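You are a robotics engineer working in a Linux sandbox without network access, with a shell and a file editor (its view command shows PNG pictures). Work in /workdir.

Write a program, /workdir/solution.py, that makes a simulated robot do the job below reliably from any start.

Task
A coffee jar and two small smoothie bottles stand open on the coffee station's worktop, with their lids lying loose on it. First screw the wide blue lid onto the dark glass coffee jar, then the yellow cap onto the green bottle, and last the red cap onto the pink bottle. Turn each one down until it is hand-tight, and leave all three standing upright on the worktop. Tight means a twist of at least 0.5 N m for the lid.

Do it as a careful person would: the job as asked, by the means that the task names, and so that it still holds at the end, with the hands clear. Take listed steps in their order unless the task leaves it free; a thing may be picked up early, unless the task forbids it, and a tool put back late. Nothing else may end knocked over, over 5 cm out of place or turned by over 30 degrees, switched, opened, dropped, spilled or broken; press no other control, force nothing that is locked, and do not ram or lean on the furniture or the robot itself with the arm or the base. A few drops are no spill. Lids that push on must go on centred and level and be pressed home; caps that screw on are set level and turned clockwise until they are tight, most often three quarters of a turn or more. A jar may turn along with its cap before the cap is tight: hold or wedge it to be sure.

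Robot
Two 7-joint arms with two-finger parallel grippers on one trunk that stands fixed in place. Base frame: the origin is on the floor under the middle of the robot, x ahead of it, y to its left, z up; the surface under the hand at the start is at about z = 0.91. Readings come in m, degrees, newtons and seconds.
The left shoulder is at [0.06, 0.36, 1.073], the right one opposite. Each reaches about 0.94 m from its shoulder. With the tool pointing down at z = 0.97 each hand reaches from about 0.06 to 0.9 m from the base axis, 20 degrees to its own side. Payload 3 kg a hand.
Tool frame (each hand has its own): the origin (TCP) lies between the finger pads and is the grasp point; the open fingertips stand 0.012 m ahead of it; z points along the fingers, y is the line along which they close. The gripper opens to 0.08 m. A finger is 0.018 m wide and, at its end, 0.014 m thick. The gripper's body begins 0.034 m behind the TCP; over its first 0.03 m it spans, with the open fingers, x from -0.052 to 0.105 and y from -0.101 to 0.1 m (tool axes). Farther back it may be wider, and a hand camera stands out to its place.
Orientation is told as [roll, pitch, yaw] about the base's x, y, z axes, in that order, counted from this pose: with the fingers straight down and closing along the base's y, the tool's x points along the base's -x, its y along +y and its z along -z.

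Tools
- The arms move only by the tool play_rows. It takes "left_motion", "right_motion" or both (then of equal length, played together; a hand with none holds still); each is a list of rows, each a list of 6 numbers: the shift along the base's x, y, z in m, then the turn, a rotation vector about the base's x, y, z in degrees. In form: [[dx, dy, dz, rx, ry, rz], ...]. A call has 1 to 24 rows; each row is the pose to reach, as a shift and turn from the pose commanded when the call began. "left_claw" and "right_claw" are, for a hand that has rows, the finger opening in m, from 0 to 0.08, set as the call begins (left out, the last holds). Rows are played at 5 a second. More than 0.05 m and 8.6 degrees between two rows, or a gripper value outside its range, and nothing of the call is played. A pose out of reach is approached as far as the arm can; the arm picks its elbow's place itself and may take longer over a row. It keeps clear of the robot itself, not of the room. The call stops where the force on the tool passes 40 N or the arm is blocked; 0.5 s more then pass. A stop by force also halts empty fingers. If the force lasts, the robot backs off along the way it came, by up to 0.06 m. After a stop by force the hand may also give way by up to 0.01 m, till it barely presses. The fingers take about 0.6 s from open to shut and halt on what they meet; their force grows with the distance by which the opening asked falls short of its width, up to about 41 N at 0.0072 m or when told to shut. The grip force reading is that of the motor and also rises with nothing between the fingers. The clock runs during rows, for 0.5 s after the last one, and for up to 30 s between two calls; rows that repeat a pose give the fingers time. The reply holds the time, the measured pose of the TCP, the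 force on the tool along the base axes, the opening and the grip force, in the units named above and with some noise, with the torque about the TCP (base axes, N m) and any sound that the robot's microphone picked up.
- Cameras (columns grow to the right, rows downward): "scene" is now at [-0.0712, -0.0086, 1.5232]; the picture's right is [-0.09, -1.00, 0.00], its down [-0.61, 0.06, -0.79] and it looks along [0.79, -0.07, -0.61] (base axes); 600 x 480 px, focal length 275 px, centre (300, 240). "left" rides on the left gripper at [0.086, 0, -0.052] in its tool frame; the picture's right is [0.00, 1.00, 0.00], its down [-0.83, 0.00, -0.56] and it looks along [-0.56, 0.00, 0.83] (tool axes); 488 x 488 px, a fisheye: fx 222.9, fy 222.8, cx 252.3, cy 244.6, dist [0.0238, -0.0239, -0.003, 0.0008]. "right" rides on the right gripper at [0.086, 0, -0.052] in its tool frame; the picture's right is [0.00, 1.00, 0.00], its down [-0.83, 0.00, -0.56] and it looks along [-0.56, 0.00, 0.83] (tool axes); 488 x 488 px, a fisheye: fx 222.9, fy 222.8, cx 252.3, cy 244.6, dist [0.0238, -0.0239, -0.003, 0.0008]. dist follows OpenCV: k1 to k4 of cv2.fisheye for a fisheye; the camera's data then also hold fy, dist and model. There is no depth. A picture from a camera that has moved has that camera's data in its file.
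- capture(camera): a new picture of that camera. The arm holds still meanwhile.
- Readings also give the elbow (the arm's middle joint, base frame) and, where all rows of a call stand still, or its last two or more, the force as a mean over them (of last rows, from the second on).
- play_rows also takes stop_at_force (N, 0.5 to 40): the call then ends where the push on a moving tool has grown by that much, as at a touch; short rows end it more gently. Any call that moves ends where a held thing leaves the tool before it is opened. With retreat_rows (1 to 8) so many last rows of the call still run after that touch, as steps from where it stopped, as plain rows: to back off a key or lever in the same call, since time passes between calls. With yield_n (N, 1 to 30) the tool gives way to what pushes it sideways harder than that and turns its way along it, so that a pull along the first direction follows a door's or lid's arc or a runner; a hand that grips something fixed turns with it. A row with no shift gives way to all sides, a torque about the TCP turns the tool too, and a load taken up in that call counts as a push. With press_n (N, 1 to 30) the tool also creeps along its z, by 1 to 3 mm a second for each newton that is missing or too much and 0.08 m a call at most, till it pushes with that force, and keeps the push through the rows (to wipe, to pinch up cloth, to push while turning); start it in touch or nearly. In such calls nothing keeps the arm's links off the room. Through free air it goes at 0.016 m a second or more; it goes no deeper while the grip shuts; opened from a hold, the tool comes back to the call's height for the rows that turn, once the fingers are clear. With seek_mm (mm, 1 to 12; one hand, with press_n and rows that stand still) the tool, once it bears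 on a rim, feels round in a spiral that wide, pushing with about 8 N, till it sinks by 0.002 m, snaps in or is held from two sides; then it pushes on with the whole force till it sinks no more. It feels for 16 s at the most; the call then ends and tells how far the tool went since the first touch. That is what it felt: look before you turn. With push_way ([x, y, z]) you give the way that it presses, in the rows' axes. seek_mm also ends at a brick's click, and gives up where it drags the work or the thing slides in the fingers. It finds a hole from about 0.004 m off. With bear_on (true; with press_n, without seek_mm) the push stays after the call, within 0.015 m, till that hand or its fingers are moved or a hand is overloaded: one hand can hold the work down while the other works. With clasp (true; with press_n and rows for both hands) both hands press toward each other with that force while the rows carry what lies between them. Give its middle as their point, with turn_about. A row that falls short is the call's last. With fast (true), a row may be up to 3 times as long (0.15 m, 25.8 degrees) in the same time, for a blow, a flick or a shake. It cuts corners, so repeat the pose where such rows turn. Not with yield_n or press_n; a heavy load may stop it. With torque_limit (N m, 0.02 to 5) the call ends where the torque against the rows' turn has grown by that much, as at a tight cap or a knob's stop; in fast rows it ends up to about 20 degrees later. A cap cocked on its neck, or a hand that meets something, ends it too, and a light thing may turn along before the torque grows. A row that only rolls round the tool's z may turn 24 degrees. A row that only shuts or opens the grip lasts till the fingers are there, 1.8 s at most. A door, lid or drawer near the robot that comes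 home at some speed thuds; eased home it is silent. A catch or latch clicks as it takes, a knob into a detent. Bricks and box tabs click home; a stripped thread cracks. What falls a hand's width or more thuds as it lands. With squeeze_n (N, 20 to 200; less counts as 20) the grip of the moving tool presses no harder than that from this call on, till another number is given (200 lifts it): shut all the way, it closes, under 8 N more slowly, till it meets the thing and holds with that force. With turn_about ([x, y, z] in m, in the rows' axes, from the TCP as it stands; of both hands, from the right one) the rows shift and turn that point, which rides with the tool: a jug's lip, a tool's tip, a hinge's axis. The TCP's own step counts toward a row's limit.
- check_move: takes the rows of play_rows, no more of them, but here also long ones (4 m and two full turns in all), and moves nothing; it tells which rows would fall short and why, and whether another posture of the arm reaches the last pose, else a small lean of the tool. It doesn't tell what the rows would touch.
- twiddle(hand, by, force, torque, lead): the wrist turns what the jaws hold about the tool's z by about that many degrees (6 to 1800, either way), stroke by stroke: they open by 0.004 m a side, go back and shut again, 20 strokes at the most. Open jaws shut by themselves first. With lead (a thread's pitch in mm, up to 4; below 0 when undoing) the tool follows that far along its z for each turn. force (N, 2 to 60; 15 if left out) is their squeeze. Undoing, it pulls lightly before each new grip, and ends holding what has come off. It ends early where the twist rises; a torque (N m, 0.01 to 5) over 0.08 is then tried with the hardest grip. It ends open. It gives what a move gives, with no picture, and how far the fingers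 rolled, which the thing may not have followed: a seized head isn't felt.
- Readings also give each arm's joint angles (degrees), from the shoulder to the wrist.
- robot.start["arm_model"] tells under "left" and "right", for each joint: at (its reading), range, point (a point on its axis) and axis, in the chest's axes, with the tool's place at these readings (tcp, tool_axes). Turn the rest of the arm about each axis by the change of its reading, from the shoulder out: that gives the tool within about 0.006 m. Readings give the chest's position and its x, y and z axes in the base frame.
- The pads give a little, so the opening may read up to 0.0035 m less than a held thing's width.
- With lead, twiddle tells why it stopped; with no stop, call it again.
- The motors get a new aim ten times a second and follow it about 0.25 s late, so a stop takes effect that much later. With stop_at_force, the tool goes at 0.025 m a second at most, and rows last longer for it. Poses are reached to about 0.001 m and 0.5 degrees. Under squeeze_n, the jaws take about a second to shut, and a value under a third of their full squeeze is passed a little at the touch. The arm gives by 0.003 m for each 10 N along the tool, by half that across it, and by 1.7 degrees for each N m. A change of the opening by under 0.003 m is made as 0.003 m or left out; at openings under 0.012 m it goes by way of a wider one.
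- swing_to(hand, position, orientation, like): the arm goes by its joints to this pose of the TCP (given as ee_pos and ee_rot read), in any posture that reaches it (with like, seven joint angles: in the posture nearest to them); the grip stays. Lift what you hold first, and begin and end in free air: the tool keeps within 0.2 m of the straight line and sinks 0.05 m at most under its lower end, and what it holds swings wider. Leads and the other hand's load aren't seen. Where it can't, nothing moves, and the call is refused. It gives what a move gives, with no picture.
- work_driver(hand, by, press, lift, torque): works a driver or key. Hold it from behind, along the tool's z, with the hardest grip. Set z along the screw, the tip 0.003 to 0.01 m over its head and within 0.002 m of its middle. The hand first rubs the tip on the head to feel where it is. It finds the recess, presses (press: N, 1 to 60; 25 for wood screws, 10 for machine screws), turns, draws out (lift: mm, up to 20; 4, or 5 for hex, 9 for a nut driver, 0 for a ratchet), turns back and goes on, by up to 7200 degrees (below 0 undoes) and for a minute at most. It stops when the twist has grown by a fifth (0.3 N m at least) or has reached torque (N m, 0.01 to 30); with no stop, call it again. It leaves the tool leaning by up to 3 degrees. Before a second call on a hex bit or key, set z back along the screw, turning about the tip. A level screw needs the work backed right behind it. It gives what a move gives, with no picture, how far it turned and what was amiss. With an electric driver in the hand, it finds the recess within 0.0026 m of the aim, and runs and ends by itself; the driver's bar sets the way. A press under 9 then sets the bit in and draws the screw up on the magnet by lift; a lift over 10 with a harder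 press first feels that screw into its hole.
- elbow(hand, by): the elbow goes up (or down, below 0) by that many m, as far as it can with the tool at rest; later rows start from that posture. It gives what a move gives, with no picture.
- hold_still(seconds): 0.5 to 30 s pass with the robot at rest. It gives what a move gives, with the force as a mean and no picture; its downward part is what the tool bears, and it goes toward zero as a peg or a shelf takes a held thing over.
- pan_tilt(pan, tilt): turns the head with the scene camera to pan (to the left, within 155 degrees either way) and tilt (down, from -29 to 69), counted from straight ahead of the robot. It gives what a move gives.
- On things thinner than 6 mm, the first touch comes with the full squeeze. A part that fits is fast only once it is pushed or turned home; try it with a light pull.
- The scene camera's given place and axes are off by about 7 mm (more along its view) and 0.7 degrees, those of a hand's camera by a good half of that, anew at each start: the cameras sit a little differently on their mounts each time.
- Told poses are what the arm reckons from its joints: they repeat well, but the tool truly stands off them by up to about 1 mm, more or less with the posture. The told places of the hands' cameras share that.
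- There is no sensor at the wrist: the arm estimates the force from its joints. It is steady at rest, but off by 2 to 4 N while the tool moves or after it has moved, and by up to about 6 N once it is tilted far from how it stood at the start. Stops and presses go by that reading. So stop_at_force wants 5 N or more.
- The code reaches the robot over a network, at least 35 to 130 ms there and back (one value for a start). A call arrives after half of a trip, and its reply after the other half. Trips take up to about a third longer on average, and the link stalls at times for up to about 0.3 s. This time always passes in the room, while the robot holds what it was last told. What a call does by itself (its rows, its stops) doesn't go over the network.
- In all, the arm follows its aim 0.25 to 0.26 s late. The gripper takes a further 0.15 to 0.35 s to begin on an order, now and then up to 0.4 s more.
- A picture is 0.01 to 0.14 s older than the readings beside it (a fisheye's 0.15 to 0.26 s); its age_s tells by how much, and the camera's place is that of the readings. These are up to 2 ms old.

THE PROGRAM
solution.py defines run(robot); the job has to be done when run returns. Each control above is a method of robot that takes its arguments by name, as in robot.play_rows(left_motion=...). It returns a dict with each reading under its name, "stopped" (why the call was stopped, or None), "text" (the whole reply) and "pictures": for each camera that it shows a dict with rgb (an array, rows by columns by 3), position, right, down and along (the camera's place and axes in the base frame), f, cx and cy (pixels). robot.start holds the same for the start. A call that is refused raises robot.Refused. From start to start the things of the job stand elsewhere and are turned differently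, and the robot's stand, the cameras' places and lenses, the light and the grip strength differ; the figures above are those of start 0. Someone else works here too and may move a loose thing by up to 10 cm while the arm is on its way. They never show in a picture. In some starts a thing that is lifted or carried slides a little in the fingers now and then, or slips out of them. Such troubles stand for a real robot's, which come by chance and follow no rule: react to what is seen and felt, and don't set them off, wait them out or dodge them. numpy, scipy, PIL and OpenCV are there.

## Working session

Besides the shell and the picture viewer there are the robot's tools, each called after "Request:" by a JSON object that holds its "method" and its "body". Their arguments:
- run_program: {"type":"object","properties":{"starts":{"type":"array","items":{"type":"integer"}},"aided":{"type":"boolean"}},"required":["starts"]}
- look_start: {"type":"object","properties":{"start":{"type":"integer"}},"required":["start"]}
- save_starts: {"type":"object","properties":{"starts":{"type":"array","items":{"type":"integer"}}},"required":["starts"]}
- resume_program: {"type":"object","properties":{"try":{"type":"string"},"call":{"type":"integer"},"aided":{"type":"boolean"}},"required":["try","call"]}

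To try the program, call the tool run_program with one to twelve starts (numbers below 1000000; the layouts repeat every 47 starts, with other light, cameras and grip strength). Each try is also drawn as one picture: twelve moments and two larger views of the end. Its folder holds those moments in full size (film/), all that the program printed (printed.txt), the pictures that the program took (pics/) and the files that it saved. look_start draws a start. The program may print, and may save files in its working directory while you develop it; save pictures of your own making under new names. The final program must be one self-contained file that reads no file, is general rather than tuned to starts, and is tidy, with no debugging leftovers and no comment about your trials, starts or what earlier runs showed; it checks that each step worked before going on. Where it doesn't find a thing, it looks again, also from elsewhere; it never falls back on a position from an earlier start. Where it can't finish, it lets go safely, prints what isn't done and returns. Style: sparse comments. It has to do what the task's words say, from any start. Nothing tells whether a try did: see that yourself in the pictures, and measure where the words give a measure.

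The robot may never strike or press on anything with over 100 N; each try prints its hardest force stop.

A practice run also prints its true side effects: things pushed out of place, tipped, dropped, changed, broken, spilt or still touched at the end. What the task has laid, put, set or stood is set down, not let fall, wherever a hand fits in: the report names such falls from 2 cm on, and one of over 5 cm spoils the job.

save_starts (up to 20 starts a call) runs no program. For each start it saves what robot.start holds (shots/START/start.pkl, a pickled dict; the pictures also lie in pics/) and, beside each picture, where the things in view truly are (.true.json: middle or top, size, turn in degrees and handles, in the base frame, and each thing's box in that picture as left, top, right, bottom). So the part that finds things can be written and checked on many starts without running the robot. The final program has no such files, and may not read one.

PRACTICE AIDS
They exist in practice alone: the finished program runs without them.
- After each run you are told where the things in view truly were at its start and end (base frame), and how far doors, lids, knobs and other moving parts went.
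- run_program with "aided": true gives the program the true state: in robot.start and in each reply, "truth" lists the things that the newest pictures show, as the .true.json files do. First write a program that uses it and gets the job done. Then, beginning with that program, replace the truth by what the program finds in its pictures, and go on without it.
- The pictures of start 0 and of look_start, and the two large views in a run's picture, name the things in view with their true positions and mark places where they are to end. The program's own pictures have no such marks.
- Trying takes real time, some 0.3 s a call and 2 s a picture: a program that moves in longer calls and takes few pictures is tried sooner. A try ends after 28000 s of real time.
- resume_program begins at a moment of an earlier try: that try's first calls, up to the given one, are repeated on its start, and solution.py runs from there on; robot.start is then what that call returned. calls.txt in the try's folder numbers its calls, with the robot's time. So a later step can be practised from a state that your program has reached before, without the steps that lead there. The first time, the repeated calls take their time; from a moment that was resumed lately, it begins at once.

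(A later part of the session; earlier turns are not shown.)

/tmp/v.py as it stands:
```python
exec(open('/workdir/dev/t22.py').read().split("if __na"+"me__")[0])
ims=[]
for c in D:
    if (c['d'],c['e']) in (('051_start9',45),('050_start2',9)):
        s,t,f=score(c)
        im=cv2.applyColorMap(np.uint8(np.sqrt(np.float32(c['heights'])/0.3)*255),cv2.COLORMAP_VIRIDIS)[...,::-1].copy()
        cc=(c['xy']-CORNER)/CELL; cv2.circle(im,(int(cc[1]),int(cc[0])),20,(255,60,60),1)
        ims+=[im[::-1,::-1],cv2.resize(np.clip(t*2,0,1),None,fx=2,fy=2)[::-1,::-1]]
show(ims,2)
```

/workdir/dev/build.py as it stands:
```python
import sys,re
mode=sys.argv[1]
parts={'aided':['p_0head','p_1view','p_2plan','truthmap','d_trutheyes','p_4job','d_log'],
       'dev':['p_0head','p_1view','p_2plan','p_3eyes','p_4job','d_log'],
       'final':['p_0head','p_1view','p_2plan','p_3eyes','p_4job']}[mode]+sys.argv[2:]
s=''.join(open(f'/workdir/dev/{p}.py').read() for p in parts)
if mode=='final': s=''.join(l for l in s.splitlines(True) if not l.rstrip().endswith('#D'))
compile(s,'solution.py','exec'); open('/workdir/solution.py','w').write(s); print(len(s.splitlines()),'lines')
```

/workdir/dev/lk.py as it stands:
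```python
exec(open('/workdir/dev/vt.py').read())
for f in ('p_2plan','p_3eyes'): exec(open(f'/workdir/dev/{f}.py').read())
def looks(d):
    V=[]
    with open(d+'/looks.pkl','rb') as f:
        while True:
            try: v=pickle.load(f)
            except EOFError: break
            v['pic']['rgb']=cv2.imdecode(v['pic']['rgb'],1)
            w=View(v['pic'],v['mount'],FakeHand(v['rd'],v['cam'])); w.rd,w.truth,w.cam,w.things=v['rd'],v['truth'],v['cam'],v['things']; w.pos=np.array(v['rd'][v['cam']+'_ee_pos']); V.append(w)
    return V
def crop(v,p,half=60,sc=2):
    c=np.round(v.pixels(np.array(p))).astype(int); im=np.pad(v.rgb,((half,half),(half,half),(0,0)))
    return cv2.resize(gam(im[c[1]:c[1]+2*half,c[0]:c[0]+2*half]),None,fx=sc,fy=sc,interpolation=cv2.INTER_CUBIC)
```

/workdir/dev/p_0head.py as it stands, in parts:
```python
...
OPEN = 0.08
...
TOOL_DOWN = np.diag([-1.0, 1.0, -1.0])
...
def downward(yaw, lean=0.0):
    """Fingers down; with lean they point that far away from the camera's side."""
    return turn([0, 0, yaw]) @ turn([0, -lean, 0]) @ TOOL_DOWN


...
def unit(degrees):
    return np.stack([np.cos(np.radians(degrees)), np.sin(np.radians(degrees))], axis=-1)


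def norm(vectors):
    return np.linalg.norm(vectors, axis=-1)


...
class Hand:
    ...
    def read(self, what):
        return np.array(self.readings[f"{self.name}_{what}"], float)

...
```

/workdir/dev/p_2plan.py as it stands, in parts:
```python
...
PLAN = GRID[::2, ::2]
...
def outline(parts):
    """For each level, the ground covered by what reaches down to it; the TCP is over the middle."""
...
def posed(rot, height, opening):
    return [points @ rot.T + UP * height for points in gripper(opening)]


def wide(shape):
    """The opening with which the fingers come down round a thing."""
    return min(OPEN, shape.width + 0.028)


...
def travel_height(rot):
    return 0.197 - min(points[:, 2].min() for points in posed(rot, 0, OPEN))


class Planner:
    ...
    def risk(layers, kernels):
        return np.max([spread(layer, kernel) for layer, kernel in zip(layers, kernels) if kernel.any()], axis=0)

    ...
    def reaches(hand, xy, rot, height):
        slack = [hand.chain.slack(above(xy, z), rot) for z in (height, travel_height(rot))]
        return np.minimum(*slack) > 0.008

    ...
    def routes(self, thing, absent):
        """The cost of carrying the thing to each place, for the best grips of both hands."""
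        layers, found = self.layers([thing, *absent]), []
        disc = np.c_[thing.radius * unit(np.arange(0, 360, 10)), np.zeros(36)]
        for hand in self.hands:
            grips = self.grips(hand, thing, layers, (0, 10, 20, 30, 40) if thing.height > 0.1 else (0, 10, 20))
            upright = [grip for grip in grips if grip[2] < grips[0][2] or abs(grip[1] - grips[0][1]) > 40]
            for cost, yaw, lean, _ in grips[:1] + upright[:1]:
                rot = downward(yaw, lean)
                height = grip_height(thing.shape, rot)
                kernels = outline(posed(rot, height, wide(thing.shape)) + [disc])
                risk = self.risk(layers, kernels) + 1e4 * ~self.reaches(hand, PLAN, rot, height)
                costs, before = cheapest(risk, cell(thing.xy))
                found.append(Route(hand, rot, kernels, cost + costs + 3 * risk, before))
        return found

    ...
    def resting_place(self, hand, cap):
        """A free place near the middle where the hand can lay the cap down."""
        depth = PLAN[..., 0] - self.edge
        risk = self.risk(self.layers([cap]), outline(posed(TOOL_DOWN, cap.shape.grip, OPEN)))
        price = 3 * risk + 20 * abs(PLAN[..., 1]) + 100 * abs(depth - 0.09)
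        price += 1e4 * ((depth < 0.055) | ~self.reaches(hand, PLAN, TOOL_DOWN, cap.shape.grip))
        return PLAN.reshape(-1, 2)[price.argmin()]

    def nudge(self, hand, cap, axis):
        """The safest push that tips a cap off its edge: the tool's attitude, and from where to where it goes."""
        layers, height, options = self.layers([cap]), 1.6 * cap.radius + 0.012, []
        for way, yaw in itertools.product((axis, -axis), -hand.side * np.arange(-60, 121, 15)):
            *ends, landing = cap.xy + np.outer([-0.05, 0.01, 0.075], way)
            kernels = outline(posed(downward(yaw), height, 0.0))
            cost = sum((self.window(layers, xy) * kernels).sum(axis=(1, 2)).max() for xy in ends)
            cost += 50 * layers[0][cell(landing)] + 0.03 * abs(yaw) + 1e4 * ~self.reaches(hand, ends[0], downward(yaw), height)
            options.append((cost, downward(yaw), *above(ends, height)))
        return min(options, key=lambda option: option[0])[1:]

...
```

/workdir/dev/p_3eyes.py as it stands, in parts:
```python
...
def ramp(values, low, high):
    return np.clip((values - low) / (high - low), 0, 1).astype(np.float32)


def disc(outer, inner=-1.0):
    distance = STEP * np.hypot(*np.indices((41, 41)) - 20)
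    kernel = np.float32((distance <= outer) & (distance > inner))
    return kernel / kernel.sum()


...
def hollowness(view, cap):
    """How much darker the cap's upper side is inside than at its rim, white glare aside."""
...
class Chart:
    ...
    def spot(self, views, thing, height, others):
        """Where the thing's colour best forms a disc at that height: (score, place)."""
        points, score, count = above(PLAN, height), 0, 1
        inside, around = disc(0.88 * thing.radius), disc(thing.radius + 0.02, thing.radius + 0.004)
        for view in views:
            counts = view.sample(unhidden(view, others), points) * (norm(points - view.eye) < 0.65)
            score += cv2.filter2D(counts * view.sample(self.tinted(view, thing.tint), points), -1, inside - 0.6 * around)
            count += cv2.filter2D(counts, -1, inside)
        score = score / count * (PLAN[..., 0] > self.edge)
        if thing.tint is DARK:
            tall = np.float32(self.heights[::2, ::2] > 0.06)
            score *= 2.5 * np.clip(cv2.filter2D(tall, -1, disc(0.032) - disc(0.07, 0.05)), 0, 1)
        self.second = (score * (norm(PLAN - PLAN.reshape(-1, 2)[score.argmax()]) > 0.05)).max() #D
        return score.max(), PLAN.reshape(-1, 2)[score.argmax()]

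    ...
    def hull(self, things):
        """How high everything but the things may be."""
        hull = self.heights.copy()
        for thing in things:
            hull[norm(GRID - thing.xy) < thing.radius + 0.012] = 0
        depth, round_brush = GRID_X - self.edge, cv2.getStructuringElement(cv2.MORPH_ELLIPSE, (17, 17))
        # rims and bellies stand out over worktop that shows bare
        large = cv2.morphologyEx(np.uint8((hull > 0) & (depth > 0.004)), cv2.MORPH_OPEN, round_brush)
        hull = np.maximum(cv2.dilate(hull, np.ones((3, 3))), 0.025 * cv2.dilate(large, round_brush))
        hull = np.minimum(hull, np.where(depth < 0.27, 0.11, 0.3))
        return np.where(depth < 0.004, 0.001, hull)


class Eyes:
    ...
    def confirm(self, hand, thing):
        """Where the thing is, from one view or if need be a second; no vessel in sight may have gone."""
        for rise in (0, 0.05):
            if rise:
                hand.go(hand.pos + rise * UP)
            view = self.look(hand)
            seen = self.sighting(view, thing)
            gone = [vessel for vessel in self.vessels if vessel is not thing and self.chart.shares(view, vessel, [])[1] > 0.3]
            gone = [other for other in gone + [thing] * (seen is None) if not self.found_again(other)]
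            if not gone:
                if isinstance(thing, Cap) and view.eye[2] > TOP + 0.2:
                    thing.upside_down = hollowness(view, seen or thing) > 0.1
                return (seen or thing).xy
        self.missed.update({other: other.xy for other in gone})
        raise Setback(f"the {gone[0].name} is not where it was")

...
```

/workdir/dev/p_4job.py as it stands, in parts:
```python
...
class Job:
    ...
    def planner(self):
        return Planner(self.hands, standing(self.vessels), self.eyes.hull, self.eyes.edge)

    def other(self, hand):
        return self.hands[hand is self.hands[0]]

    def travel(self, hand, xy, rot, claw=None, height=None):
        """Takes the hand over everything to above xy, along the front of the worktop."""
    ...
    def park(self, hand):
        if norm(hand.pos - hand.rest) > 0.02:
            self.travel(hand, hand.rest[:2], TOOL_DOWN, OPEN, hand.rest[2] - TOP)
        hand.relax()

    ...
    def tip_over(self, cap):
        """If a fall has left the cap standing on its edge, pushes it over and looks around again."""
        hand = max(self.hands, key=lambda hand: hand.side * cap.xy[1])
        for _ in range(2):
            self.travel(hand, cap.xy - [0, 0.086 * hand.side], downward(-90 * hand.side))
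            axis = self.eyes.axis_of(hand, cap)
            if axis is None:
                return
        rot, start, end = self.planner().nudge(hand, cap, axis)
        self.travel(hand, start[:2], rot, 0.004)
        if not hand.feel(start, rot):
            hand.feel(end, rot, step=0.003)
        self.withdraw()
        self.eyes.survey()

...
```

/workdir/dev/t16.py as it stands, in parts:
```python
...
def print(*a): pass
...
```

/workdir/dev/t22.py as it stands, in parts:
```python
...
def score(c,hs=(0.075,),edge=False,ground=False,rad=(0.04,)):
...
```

View /workdir/dev/m.png

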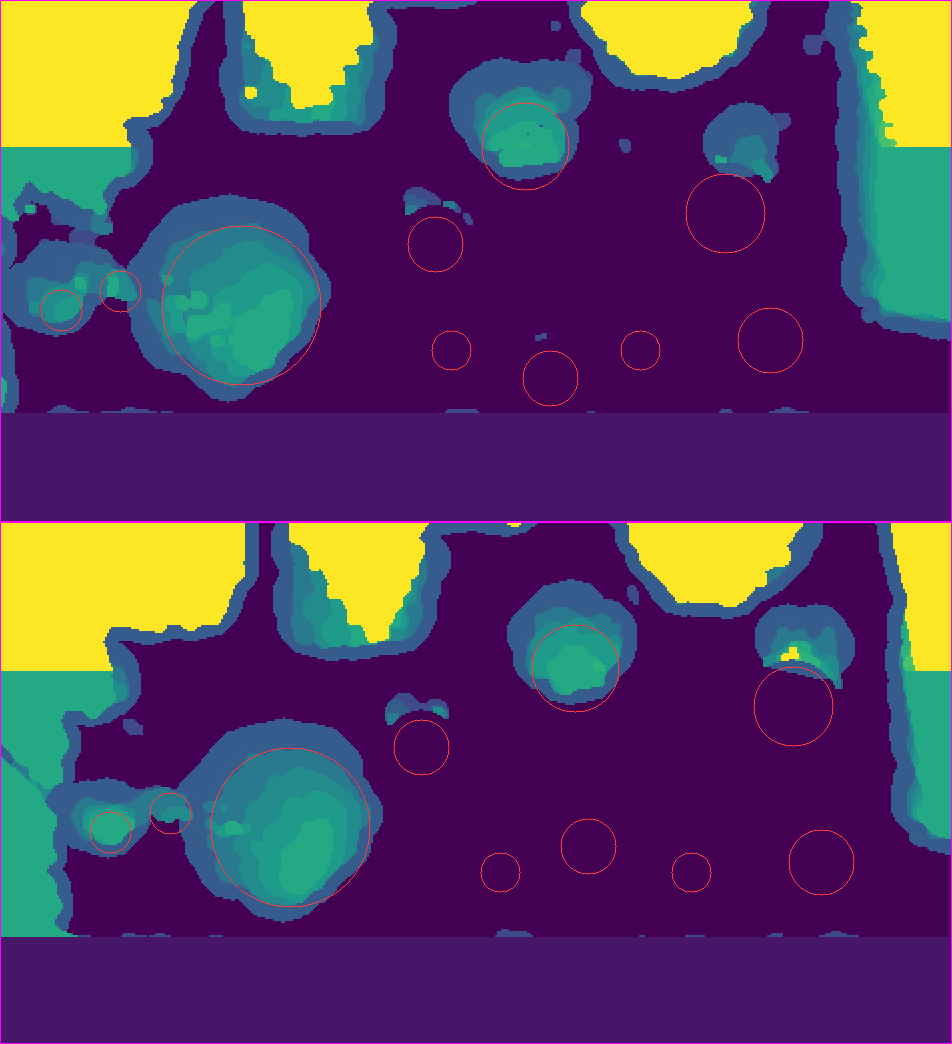

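```bash
cd /workdir && sed -i 's/None,fx=2,fy=2)\[::-1,::-1\]\]/im.shape[1::-1])[::-1,::-1]]/' /tmp/v.py && python /tmp/v.py
```

```text
(no output)
```

View /workdir/dev/m.png

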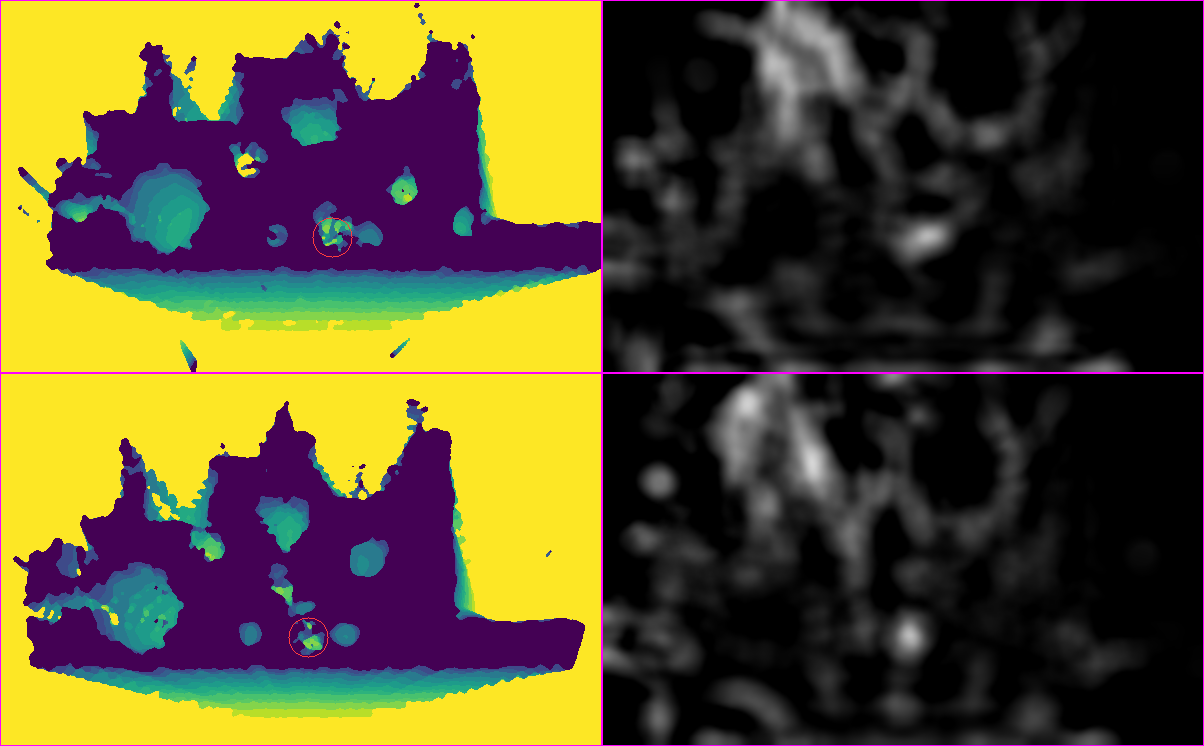

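```bash
cd /workdir && cat > /tmp/v2.py <<'E'
exec(open('/workdir/dev/t22.py').read().split("if __na"+"me__")[0])
for c in D: c['t']=score(c)[1]*(PLAN[...,0]>c['edge']); c['h']=np.float32(c['heights'][::2,::2])
def test(lo,hi,k,sat,ring=(0.07,0.05),pr=False):
    R=[]
    for c in D:
        i=np.minimum(cv2.filter2D(np.float32(c['h']>lo),-1,disc(0.032))/sat,1); o=cv2.filter2D(np.float32(c['h']>hi)*(PLAN[...,0]>c['edge']),-1,disc(*ring))
        s=c['t']*2*np.clip(i-k*o,0,1)
        near=norm(PLAN-c['xy'])<0.024; far=norm(PLAN-c['xy'])>0.05
        R.append(((s*near).max(),(s*far).max(),c['d'],c['e'],(1000*(PLAN.reshape(-1,2)[(s*far).argmax()]-[c['edge'],0])).round(),round(c['xy'][0]-c['edge'],2),norm(PLAN.reshape(-1,2)[s.argmax()]-c['xy'])))
    a=np.array([r[:2] for r in R]); print(lo,hi,k,sat,ring,'true',np.sort(a[:,0])[:3].round(2),'false',np.sort(a[:,1])[-3:].round(2),'ratio',np.sort(a[:,0]/a[:,1])[:4].round(2),'err',np.sort([r[-1] for r in R])[-2:].round(3))
    if pr:
        for r in sorted(R,key=lambda r:r[0]/r[1])[:8]: print(np.round(r[:2],2),*r[2:6])
if __name__=='__main__':
  for lo in (0.01,0.03,0.06):
    for hi,k in ((0.06,1),(0.06,2),(0.2,2)):
        for sat in (1,0.6): test(lo,hi,k,sat)
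E
python /tmp/v2.py
```

```text
0.01 0.06 1 1 (0.07, 0.05) true [0.38 0.38 0.41] false [0.36 0.37 0.41] ratio [1.27 1.28 1.28 1.34] err [0.023 0.028]
0.01 0.06 1 0.6 (0.07, 0.05) true [0.38 0.41 0.42] false [0.44 0.45 0.46] ratio [1.22 1.23 1.26 1.27] err [0.023 0.024]
0.01 0.06 2 1 (0.07, 0.05) true [0.16 0.29 0.3 ] false [0.33 0.33 0.38] ratio [1.2  1.34 1.37 1.38] err [0.029 0.029]
0.01 0.06 2 0.6 (0.07, 0.05) true [0.23 0.3  0.31] false [0.42 0.42 0.43] ratio [0.96 0.98 1.15 1.21] err [0.272 0.276]
0.01 0.2 2 1 (0.07, 0.05) true [0.33 0.4  0.4 ] false [0.37 0.38 0.42] ratio [1.2  1.39 1.44 1.46] err [0.022 0.024]
0.01 0.2 2 0.6 (0.07, 0.05) true [0.33 0.41 0.45] false [0.45 0.46 0.47] ratio [1.34 1.36 1.37 1.4 ] err [0.022 0.022]
0.03 0.06 1 1 (0.07, 0.05) true [0.22 0.25 0.28] false [0.31 0.33 0.33] ratio [0.79 0.84 1.05 1.23] err [0.388 0.393]
0.03 0.06 1 0.6 (0.07, 0.05) true [0.36 0.38 0.41] false [0.41 0.42 0.44] ratio [1.23 1.26 1.3  1.35] err [0.023 0.024]
0.03 0.06 2 1 (0.07, 0.05) true [0.12 0.21 0.25] false [0.22 0.25 0.25] ratio [1.16 1.69 1.8  1.91] err [0.029 0.029]
0.03 0.06 2 0.6 (0.07, 0.05) true [0.23 0.3  0.31] false [0.37 0.4  0.42] ratio [1.15 1.2  1.21 1.29] err [0.025 0.025]
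0.03 0.2 2 1 (0.07, 0.05) true [0.22 0.25 0.28] false [0.27 0.29 0.29] ratio [1.08 1.14 1.54 1.63] err [0.023 0.024]
0.03 0.2 2 0.6 (0.07, 0.05) true [0.33 0.37 0.41] false [0.41 0.43 0.45] ratio [1.34 1.37 1.5  1.51] err [0.022 0.022]
0.06 0.06 1 1 (0.07, 0.05) true [0.2  0.2  0.21] false [0.26 0.27 0.3 ] ratio [0.75 0.79 0.83 1.29] err [0.612 0.612]
0.06 0.06 1 0.6 (0.07, 0.05) true [0.33 0.33 0.35] false [0.39 0.39 0.4 ] ratio [1.09 1.17 1.25 1.37] err [0.023 0.024]
0.06 0.06 2 1 (0.07, 0.05) true [0.1  0.19 0.2 ] false [0.18 0.2  0.21] ratio [1.17 1.69 1.77 2.05] err [0.023 0.025]
0.06 0.06 2 0.6 (0.07, 0.05) true [0.23 0.3  0.31] false [0.33 0.35 0.37] ratio [1.3  1.39 1.42 1.48] err [0.025 0.025]
0.06 0.2 2 1 (0.07, 0.05) true [0.2  0.2  0.21] false [0.22 0.23 0.24] ratio [0.98 1.05 1.22 1.47] err [0.022 0.379]
0.06 0.2 2 0.6 (0.07, 0.05) true [0.33 0.33 0.34] false [0.37 0.38 0.4 ] ratio [1.33 1.39 1.43 1.5 ] err [0.022 0.022]
```

```bash
cd /workdir && cat > /tmp/v3.py <<'E'
exec(open('/tmp/v2.py').read().split("if __na"+"me__")[0])
def test(lo,sat,k1,k2,ring2,pr=False):
    R=[]
    for c in D:
        on=PLAN[...,0]>c['edge']
        i=np.minimum(cv2.filter2D(np.float32(c['h']>lo),-1,disc(0.032))/sat,1); o=cv2.filter2D(np.float32(c['h']>0.06)*on,-1,disc(0.07,0.05))
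        big=cv2.morphologyEx(np.uint8((c['h']>0.2)&on),cv2.MORPH_OPEN,np.uint8(disc(0.03)>0)) 
        o2=cv2.filter2D(np.float32(big),-1,disc(ring2))
        s=c['t']*2*np.clip(i-k1*o-k2*o2,0,1)
        near=norm(PLAN-c['xy'])<0.024; far=norm(PLAN-c['xy'])>0.05
        R.append(((s*near).max(),(s*far).max(),c['d'],c['e'],(1000*(PLAN.reshape(-1,2)[(s*far).argmax()]-[c['edge'],0])).round(),round(c['xy'][0]-c['edge'],2),norm(PLAN.reshape(-1,2)[s.argmax()]-c['xy'])))
    a=np.array([r[:2] for r in R]); print(lo,sat,k1,k2,ring2,'true',np.sort(a[:,0])[:3].round(2),'false',np.sort(a[:,1])[-3:].round(2),'ratio',np.sort(a[:,0]/a[:,1])[:4].round(2),'err',np.sort([r[-1] for r in R])[-2:].round(3))
    if pr:
        for r in sorted(R,key=lambda r:r[0]/r[1])[:8]: print(np.round(r[:2],2),*r[2:6])
test(.06,.6,1,0,.07,True)
for lo,sat in ((.06,.6),(.03,.6),(.01,.8)):
  for k1,k2,r in ((1,2,.07),(0.5,3,.07),(1,4,.06),(0,4,.07)): test(lo,sat,k1,k2,r)
E
python /tmp/v3.py
```

```text
0.06 0.6 1 0 0.07 true [0.33 0.33 0.35] false [0.39 0.39 0.4 ] ratio [1.09 1.17 1.25 1.37] err [0.023 0.024]
[0.33 0.3 ] 051_start9 45 [320. 276.] 0.06
[0.33 0.28] 051_start9 137 [324. 276.] 0.06
[0.35 0.28] 051_start9 92 [316. 276.] 0.06
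[0.53 0.39] 050_start2 39 [122. 440.] 0.07
[0.54 0.39] 051_start17 38 [126. 440.] 0.16
[0.51 0.37] 051_start20 67 [ 300. -192.] 0.25
[0.45 0.32] 049_start2 9 [312. 228.] 0.25
[0.56 0.4 ] 050_start2 9 [316. 232.] 0.06
0.06 0.6 1 2 0.07 true [0.32 0.33 0.33] false [0.37 0.39 0.39] ratio [1.38 1.39 1.4  1.48] err [0.023 0.024]
0.06 0.6 0.5 3 0.07 true [0.19 0.33 0.33] false [0.4  0.41 0.5 ] ratio [1.13 1.31 1.35 1.36] err [0.022 0.027]
0.06 0.6 1 4 0.06 true [0.   0.33 0.33] false [0.37 0.39 0.39] ratio [0.   1.37 1.38 1.4 ] err [0.024 0.279]
0.06 0.6 0 4 0.07 true [0.06 0.33 0.34] false [0.43 0.44 0.65] ratio [0.46 0.87 1.2  1.21] err [0.41  0.601]
0.03 0.6 1 2 0.07 true [0.32 0.36 0.38] false [0.41 0.42 0.43] ratio [1.24 1.26 1.38 1.51] err [0.023 0.024]
0.03 0.6 0.5 3 0.07 true [0.19 0.37 0.41] false [0.43 0.45 0.5 ] ratio [0.71 1.26 1.28 1.28] err [0.027 0.601]
0.03 0.6 1 4 0.06 true [0.   0.36 0.38] false [0.41 0.42 0.44] ratio [0.   1.23 1.26 1.36] err [0.024 0.601]
0.03 0.6 0 4 0.07 true [0.06 0.37 0.41] false [0.46 0.48 0.65] ratio [0.19 0.98 1.25 1.26] err [0.413 0.601]
0.01 0.8 1 2 0.07 true [0.32 0.38 0.41] false [0.4  0.42 0.43] ratio [1.24 1.26 1.3  1.31] err [0.023 0.024]
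0.01 0.8 0.5 3 0.07 true [0.19 0.42 0.47] false [0.43 0.45 0.5 ] ratio [0.6  1.16 1.28 1.28] err [0.027 0.599]
0.01 0.8 1 4 0.06 true [0.   0.38 0.41] false [0.41 0.42 0.44] ratio [0.   1.23 1.26 1.28] err [0.024 0.599]
0.01 0.8 0 4 0.07 true [0.06 0.46 0.51] false [0.46 0.46 0.65] ratio [0.16 0.9  1.25 1.29] err [0.413 0.599]
```

```bash
cd /workdir && python - <<'E'
import glob,re,collections,numpy as np
R=[]
for f in glob.glob('runs/0[2-5][0-9]_*/log.txt'):
    if int(f[5:8])<26: continue
    L=open(f).read().splitlines()
    for i,l in enumerate(L):
        m=re.search(r' (blu|yel|red) took .* l\[[^\]]*\] y-?\d+ t(\d+)',l)
        if m and i>1:
            a=[re.search(r'eyes \d+ %s .*sight \[[^\]]*\] (\S+) (\S+) (\S+)'%m[1],x) for x in L[i-2:i]]
            if all(a): R.append((int(m[2])>90,m[1],float(a[0][3]),float(a[1][3]),f[5:-8]))
for up in (0,1):
    for n in ('blu','yel','red'):
        v=[r for r in R if r[0]==up and r[1]==n]
        if v: print(up,n,len(v),'far',sorted(r[2] for r in v)[::(1 if up else -1)][:8],'near',sorted(r[3] for r in v)[::(1 if up else -1)][:8])
print([r for r in R if not r[0] and r[3]>.15])
E
```

```text
0 blu 60 far [0.05, 0.04, 0.03, 0.03, 0.03, 0.03, 0.03, 0.03] near [0.33, 0.3, 0.26, 0.25, 0.23, 0.21, 0.21, 0.2]
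0 yel 39 far [0.03, 0.03, 0.02, 0.02, 0.02, 0.02, 0.02, 0.02] near [0.07, 0.07, 0.07, 0.07, 0.07, 0.06, 0.05, 0.05]
0 red 55 far [0.04, 0.03, 0.03, 0.03, 0.03, 0.03, 0.03, 0.03] near [0.16, 0.07, 0.06, 0.06, 0.06, 0.06, 0.06, 0.06]
1 blu 9 far [0.12, 0.2, 0.21, 0.21, 0.22, 0.22, 0.25, 0.29] near [0.25, 0.32, 0.42, 0.42, 0.51, 0.57, 0.58, 0.6]
1 yel 2 far [0.19, 0.21] near [0.65, 0.75]
1 red 3 far [0.19, 0.2, 0.24] near [0.54, 0.71, 0.75]
[(False, 'blu', 0.01, 0.21, '040_start35'), (False, 'blu', 0.02, 0.25, '040_start35'), (False, 'blu', 0.02, 0.19, '027_start6'), (False, 'blu', 0.02, 0.26, '044_start11'), (False, 'red', 0.01, 0.16, '037_start16'), (False, 'blu', 0.02, 0.18, '027_start13'), (False, 'blu', 0.01, 0.33, '051_start26'), (False, 'blu', 0.01, 0.3, '044_start39'), (False, 'blu', 0.01, 0.19, '044_start39'), (False, 'blu', 0.01, 0.18, '049_start9'), (False, 'blu', 0.02, 0.21, '044_start43'), (False, 'blu', 0.01, 0.23, '044_start46'), (False, 'blu', 0.02, 0.2, '027_start7'), (False, 'blu', 0.02, 0.18, '044_start44'), (False, 'blu', 0.01, 0.18, '044_start45')]
```

```bash
cd /workdir && python - <<'E'
import re
def sub(f,a,b):
    s=open(f).read(); assert s.count(a)==1,(f,a,s.count(a)); open(f,'w').write(s.replace(a,b))
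P,Y,J='dev/p_2plan.py','dev/p_3eyes.py','dev/p_4job.py'
sub(Y,"hollowness(view, seen or thing) > 0.1\n","hollowness(view, seen or thing) > 0.085\n")
sub(Y,"""            score *= 2.5 * np.clip(cv2.filter2D(tall, -1, disc(0.032) - disc(0.07, 0.05)), 0, 1)
""","""            solid, crowded = cv2.filter2D(tall, -1, disc(0.032)), cv2.filter2D(tall * on_top, -1, disc(0.07, 0.05))
            score *= 2.2 * ramp(ramp(solid, 0, 0.6) - crowded, 0, 1)
""")
sub(Y,"""        score = score / count * (PLAN[..., 0] > self.edge)
""","""        on_top = PLAN[..., 0] > self.edge
        score = score / count * on_top
""")
sub(Y,"""        # rims and bellies stand out over worktop that shows bare
        large = cv2.morphologyEx(np.uint8((hull > 0) & (depth > 0.004)), cv2.MORPH_OPEN, round_brush)
        hull = np.maximum(cv2.dilate(hull, np.ones((3, 3))), 0.025 * cv2.dilate(large, round_brush))
        hull = np.minimum(hull, np.where(depth < 0.27, 0.11, 0.3))
        return np.where(depth < 0.004, 0.001, hull)
""","""        hull = np.minimum(hull, np.where(depth < 0.27, 0.11, 0.3)) * (depth > 0.004)
        # rims, bellies and handles stand out over worktop that shows bare
        large, tall = (cv2.morphologyEx(np.uint8(hull > height), cv2.MORPH_OPEN, round_brush) for height in (0, 0.11))
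        hull = np.maximum(cv2.dilate(hull, np.ones((3, 3))), 0.025 * cv2.dilate(large, round_brush))
        hull = np.maximum(hull, 0.3 * cv2.dilate(tall, round_brush, iterations=2))
        return np.where(depth < 0.004, 0.001, hull)
""")
sub(P,"""def wide(shape):""","""def footprint(radius):
    return np.c_[radius * unit(np.arange(0, 360, 10)), np.zeros(36)]


def wide(shape):""")
sub(P,"""        disc = np.c_[thing.radius * unit(np.arange(0, 360, 10)), np.zeros(36)]
""","")
sub(P,"wide(thing.shape)) + [disc])","wide(thing.shape)) + [footprint(thing.radius)])")
sub(P,"""outline(posed(TOOL_DOWN, cap.shape.grip, OPEN)))
        price = 3 * risk""","""outline(posed(TOOL_DOWN, cap.shape.grip, OPEN) + [footprint(cap.radius + 0.01)]))
        price = 3 * risk""")
sub(P,'''    def nudge(self''','''    def overlook(self, cap):
        """The hand, attitude and place that safely bring a camera most nearly straight over the cap."""
        layers, options = self.layers([]), []
        for hand in self.hands:
            for yaw in -hand.side * np.arange(-60, 121, 30):
                rot, height = downward(yaw), travel_height(TOOL_DOWN)
                price = 1000 * norm(PLAN - 0.086 * unit(yaw) - cap.xy) + 0.03 * abs(yaw) - 20 * hand.side * cap.xy[1]
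                price += self.risk(layers, outline(posed(rot, height, OPEN))) + 1e4 * ~self.reaches(hand, PLAN, rot, height)
                options.append((price.min(), hand, rot, PLAN.reshape(-1, 2)[price.argmin()]))
        return min(options, key=lambda option: option[0])[1:]

    def nudge(self''')
sub(J,"""        hand = max(self.hands, key=lambda hand: hand.side * cap.xy[1])
        for _ in range(2):
            self.travel(hand, cap.xy - [0, 0.086 * hand.side], downward(-90 * hand.side))
""","""        for _ in range(2):
            hand, rot, xy = self.planner().overlook(cap)
            self.park(self.other(hand))
            self.travel(hand, xy, rot)
""")
E
python dev/t19.py 051_start21 051_start1; (timeout 550 python dev/t16.py 0 > /tmp/a0 & timeout 550 python dev/t16.py 1 > /tmp/a1; wait); cat /tmp/a0 /tmp/a1 | cut -c1-260
```

```text
side plate [0.675, 0.31, 0.92] [0.16, 0.158, 0.02]
sugar bowl [0.835, 0.025, 0.942] [0.089, 0.089, 0.065]
side plate [0.725, 0.26, 0.92] [0.16, 0.158, 0.02]
sugar bowl [0.885, -0.025, 0.942] [0.089, 0.089, 0.065]
_start1  mv pin(0.18,0.14) mv gre(0.13,0.08) | cof80 r10r(0.066,-0.01) mv cof(0.19,-0.24) | gre32 l10r(0.066,0.03) mv gre(0.17,-0.11) | pin20 l10r(0.078,-0.05) H pin63 H gre48 off [24, 11, 12] 38s
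start17  mv gre(0.18,0.03) | cof89 r0r(0.064,-0.01) mv cof(0.18,-0.21) | gre52 l10r(0.064,0.03) mv gre(0.18,-0.13) | pin148 l30r(0.104,-0.05) H pin258 H gre20 H cof7 off [14, 14, 9] 36s
start28  | cof45 r0r(0.064,-0.01) mv cof(0.21,-0.14) | gre54 r0r(0.068,-0.29) | pin11 l0l(0.108,-0.05) H pin21 H gre11 off [14, 15, 13] 8s
_start3  mv gre(0.17,0.05) | cof31 r0r(0.066,-0.01) mv cof(0.21,-0.14) | gre26 l0l(0.062,0.19) | pin28 l0r(0.110,-0.05) H pin32 H gre16 off [13, 14, 12] 11s
start14  mv gre(0.16,0.19) | cof77 r10r(0.068,-0.01) mv cof(0.19,-0.24) | gre84 r40r(0.068,0.03) mv gre(0.18,-0.14) | pin30 l30r(0.108,-0.05) H pin35 H gre15 off [14, 14, 13] 16s
_start2  | cof262 r10r(0.066,-0.01) mv cof(0.16,0.04) | gre37 r0r(0.086,-0.22) mv cof(0.24,-0.23) | pin30 l10r(0.102,-0.05) H pin26 H gre6 off [12, 14, 15] 16s
start29  mv pin(0.24,0.14) | cof48 l0l(0.064,0.19) | gre40 l0l(0.064,0.03) mv gre(0.20,-0.10) mv red(0.06,-0.17) | pin19 l0l(0.112,-0.03) H pin60 H cof44 H gre28 off [12, 15, 14] 35s
_start9  | cof135 r30r(0.060,-0.02) mv cof(0.26,-0.11) | gre23 l0l(0.064,0.20) | pin27 l0r(0.084,-0.07) H pin75 H gre52 off [24, 13, 14] 10s
```

View /workdir/dev/m.png

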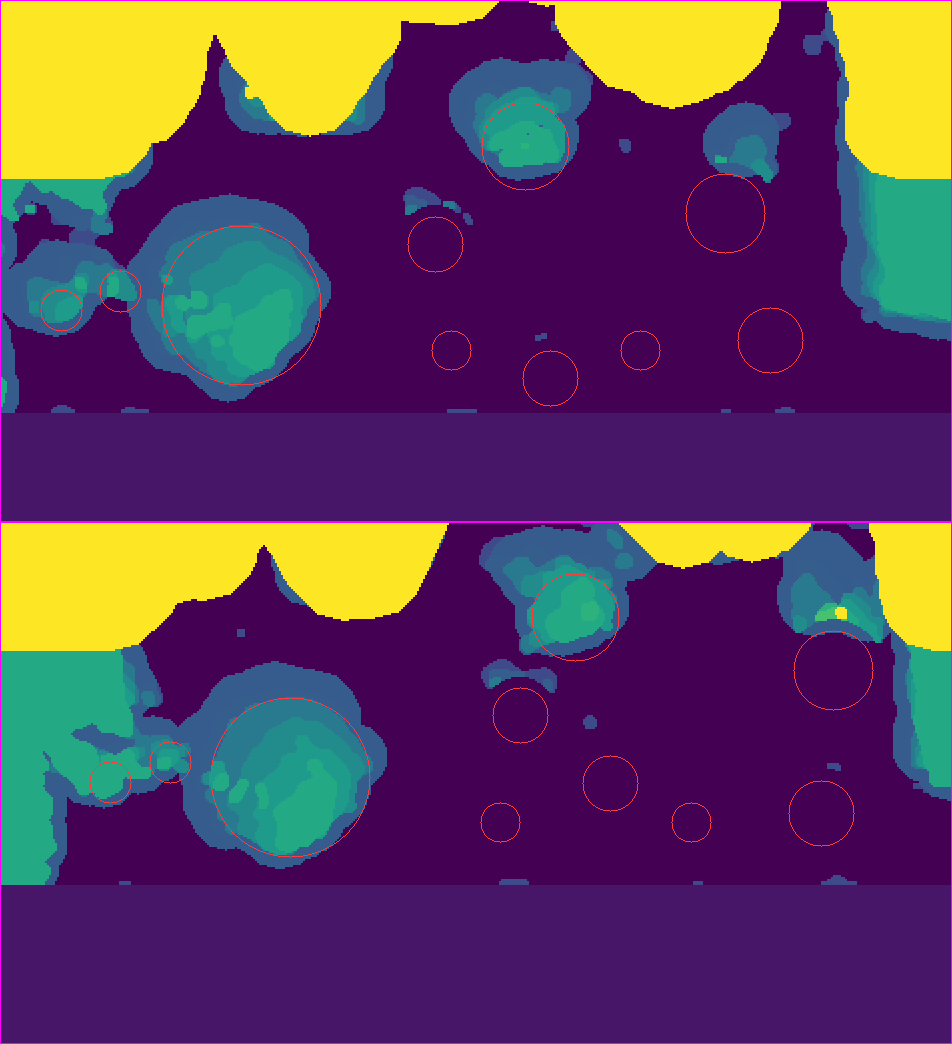

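```bash
cd /workdir && python dev/build.py dev x15
```

```text
1442 lines
```

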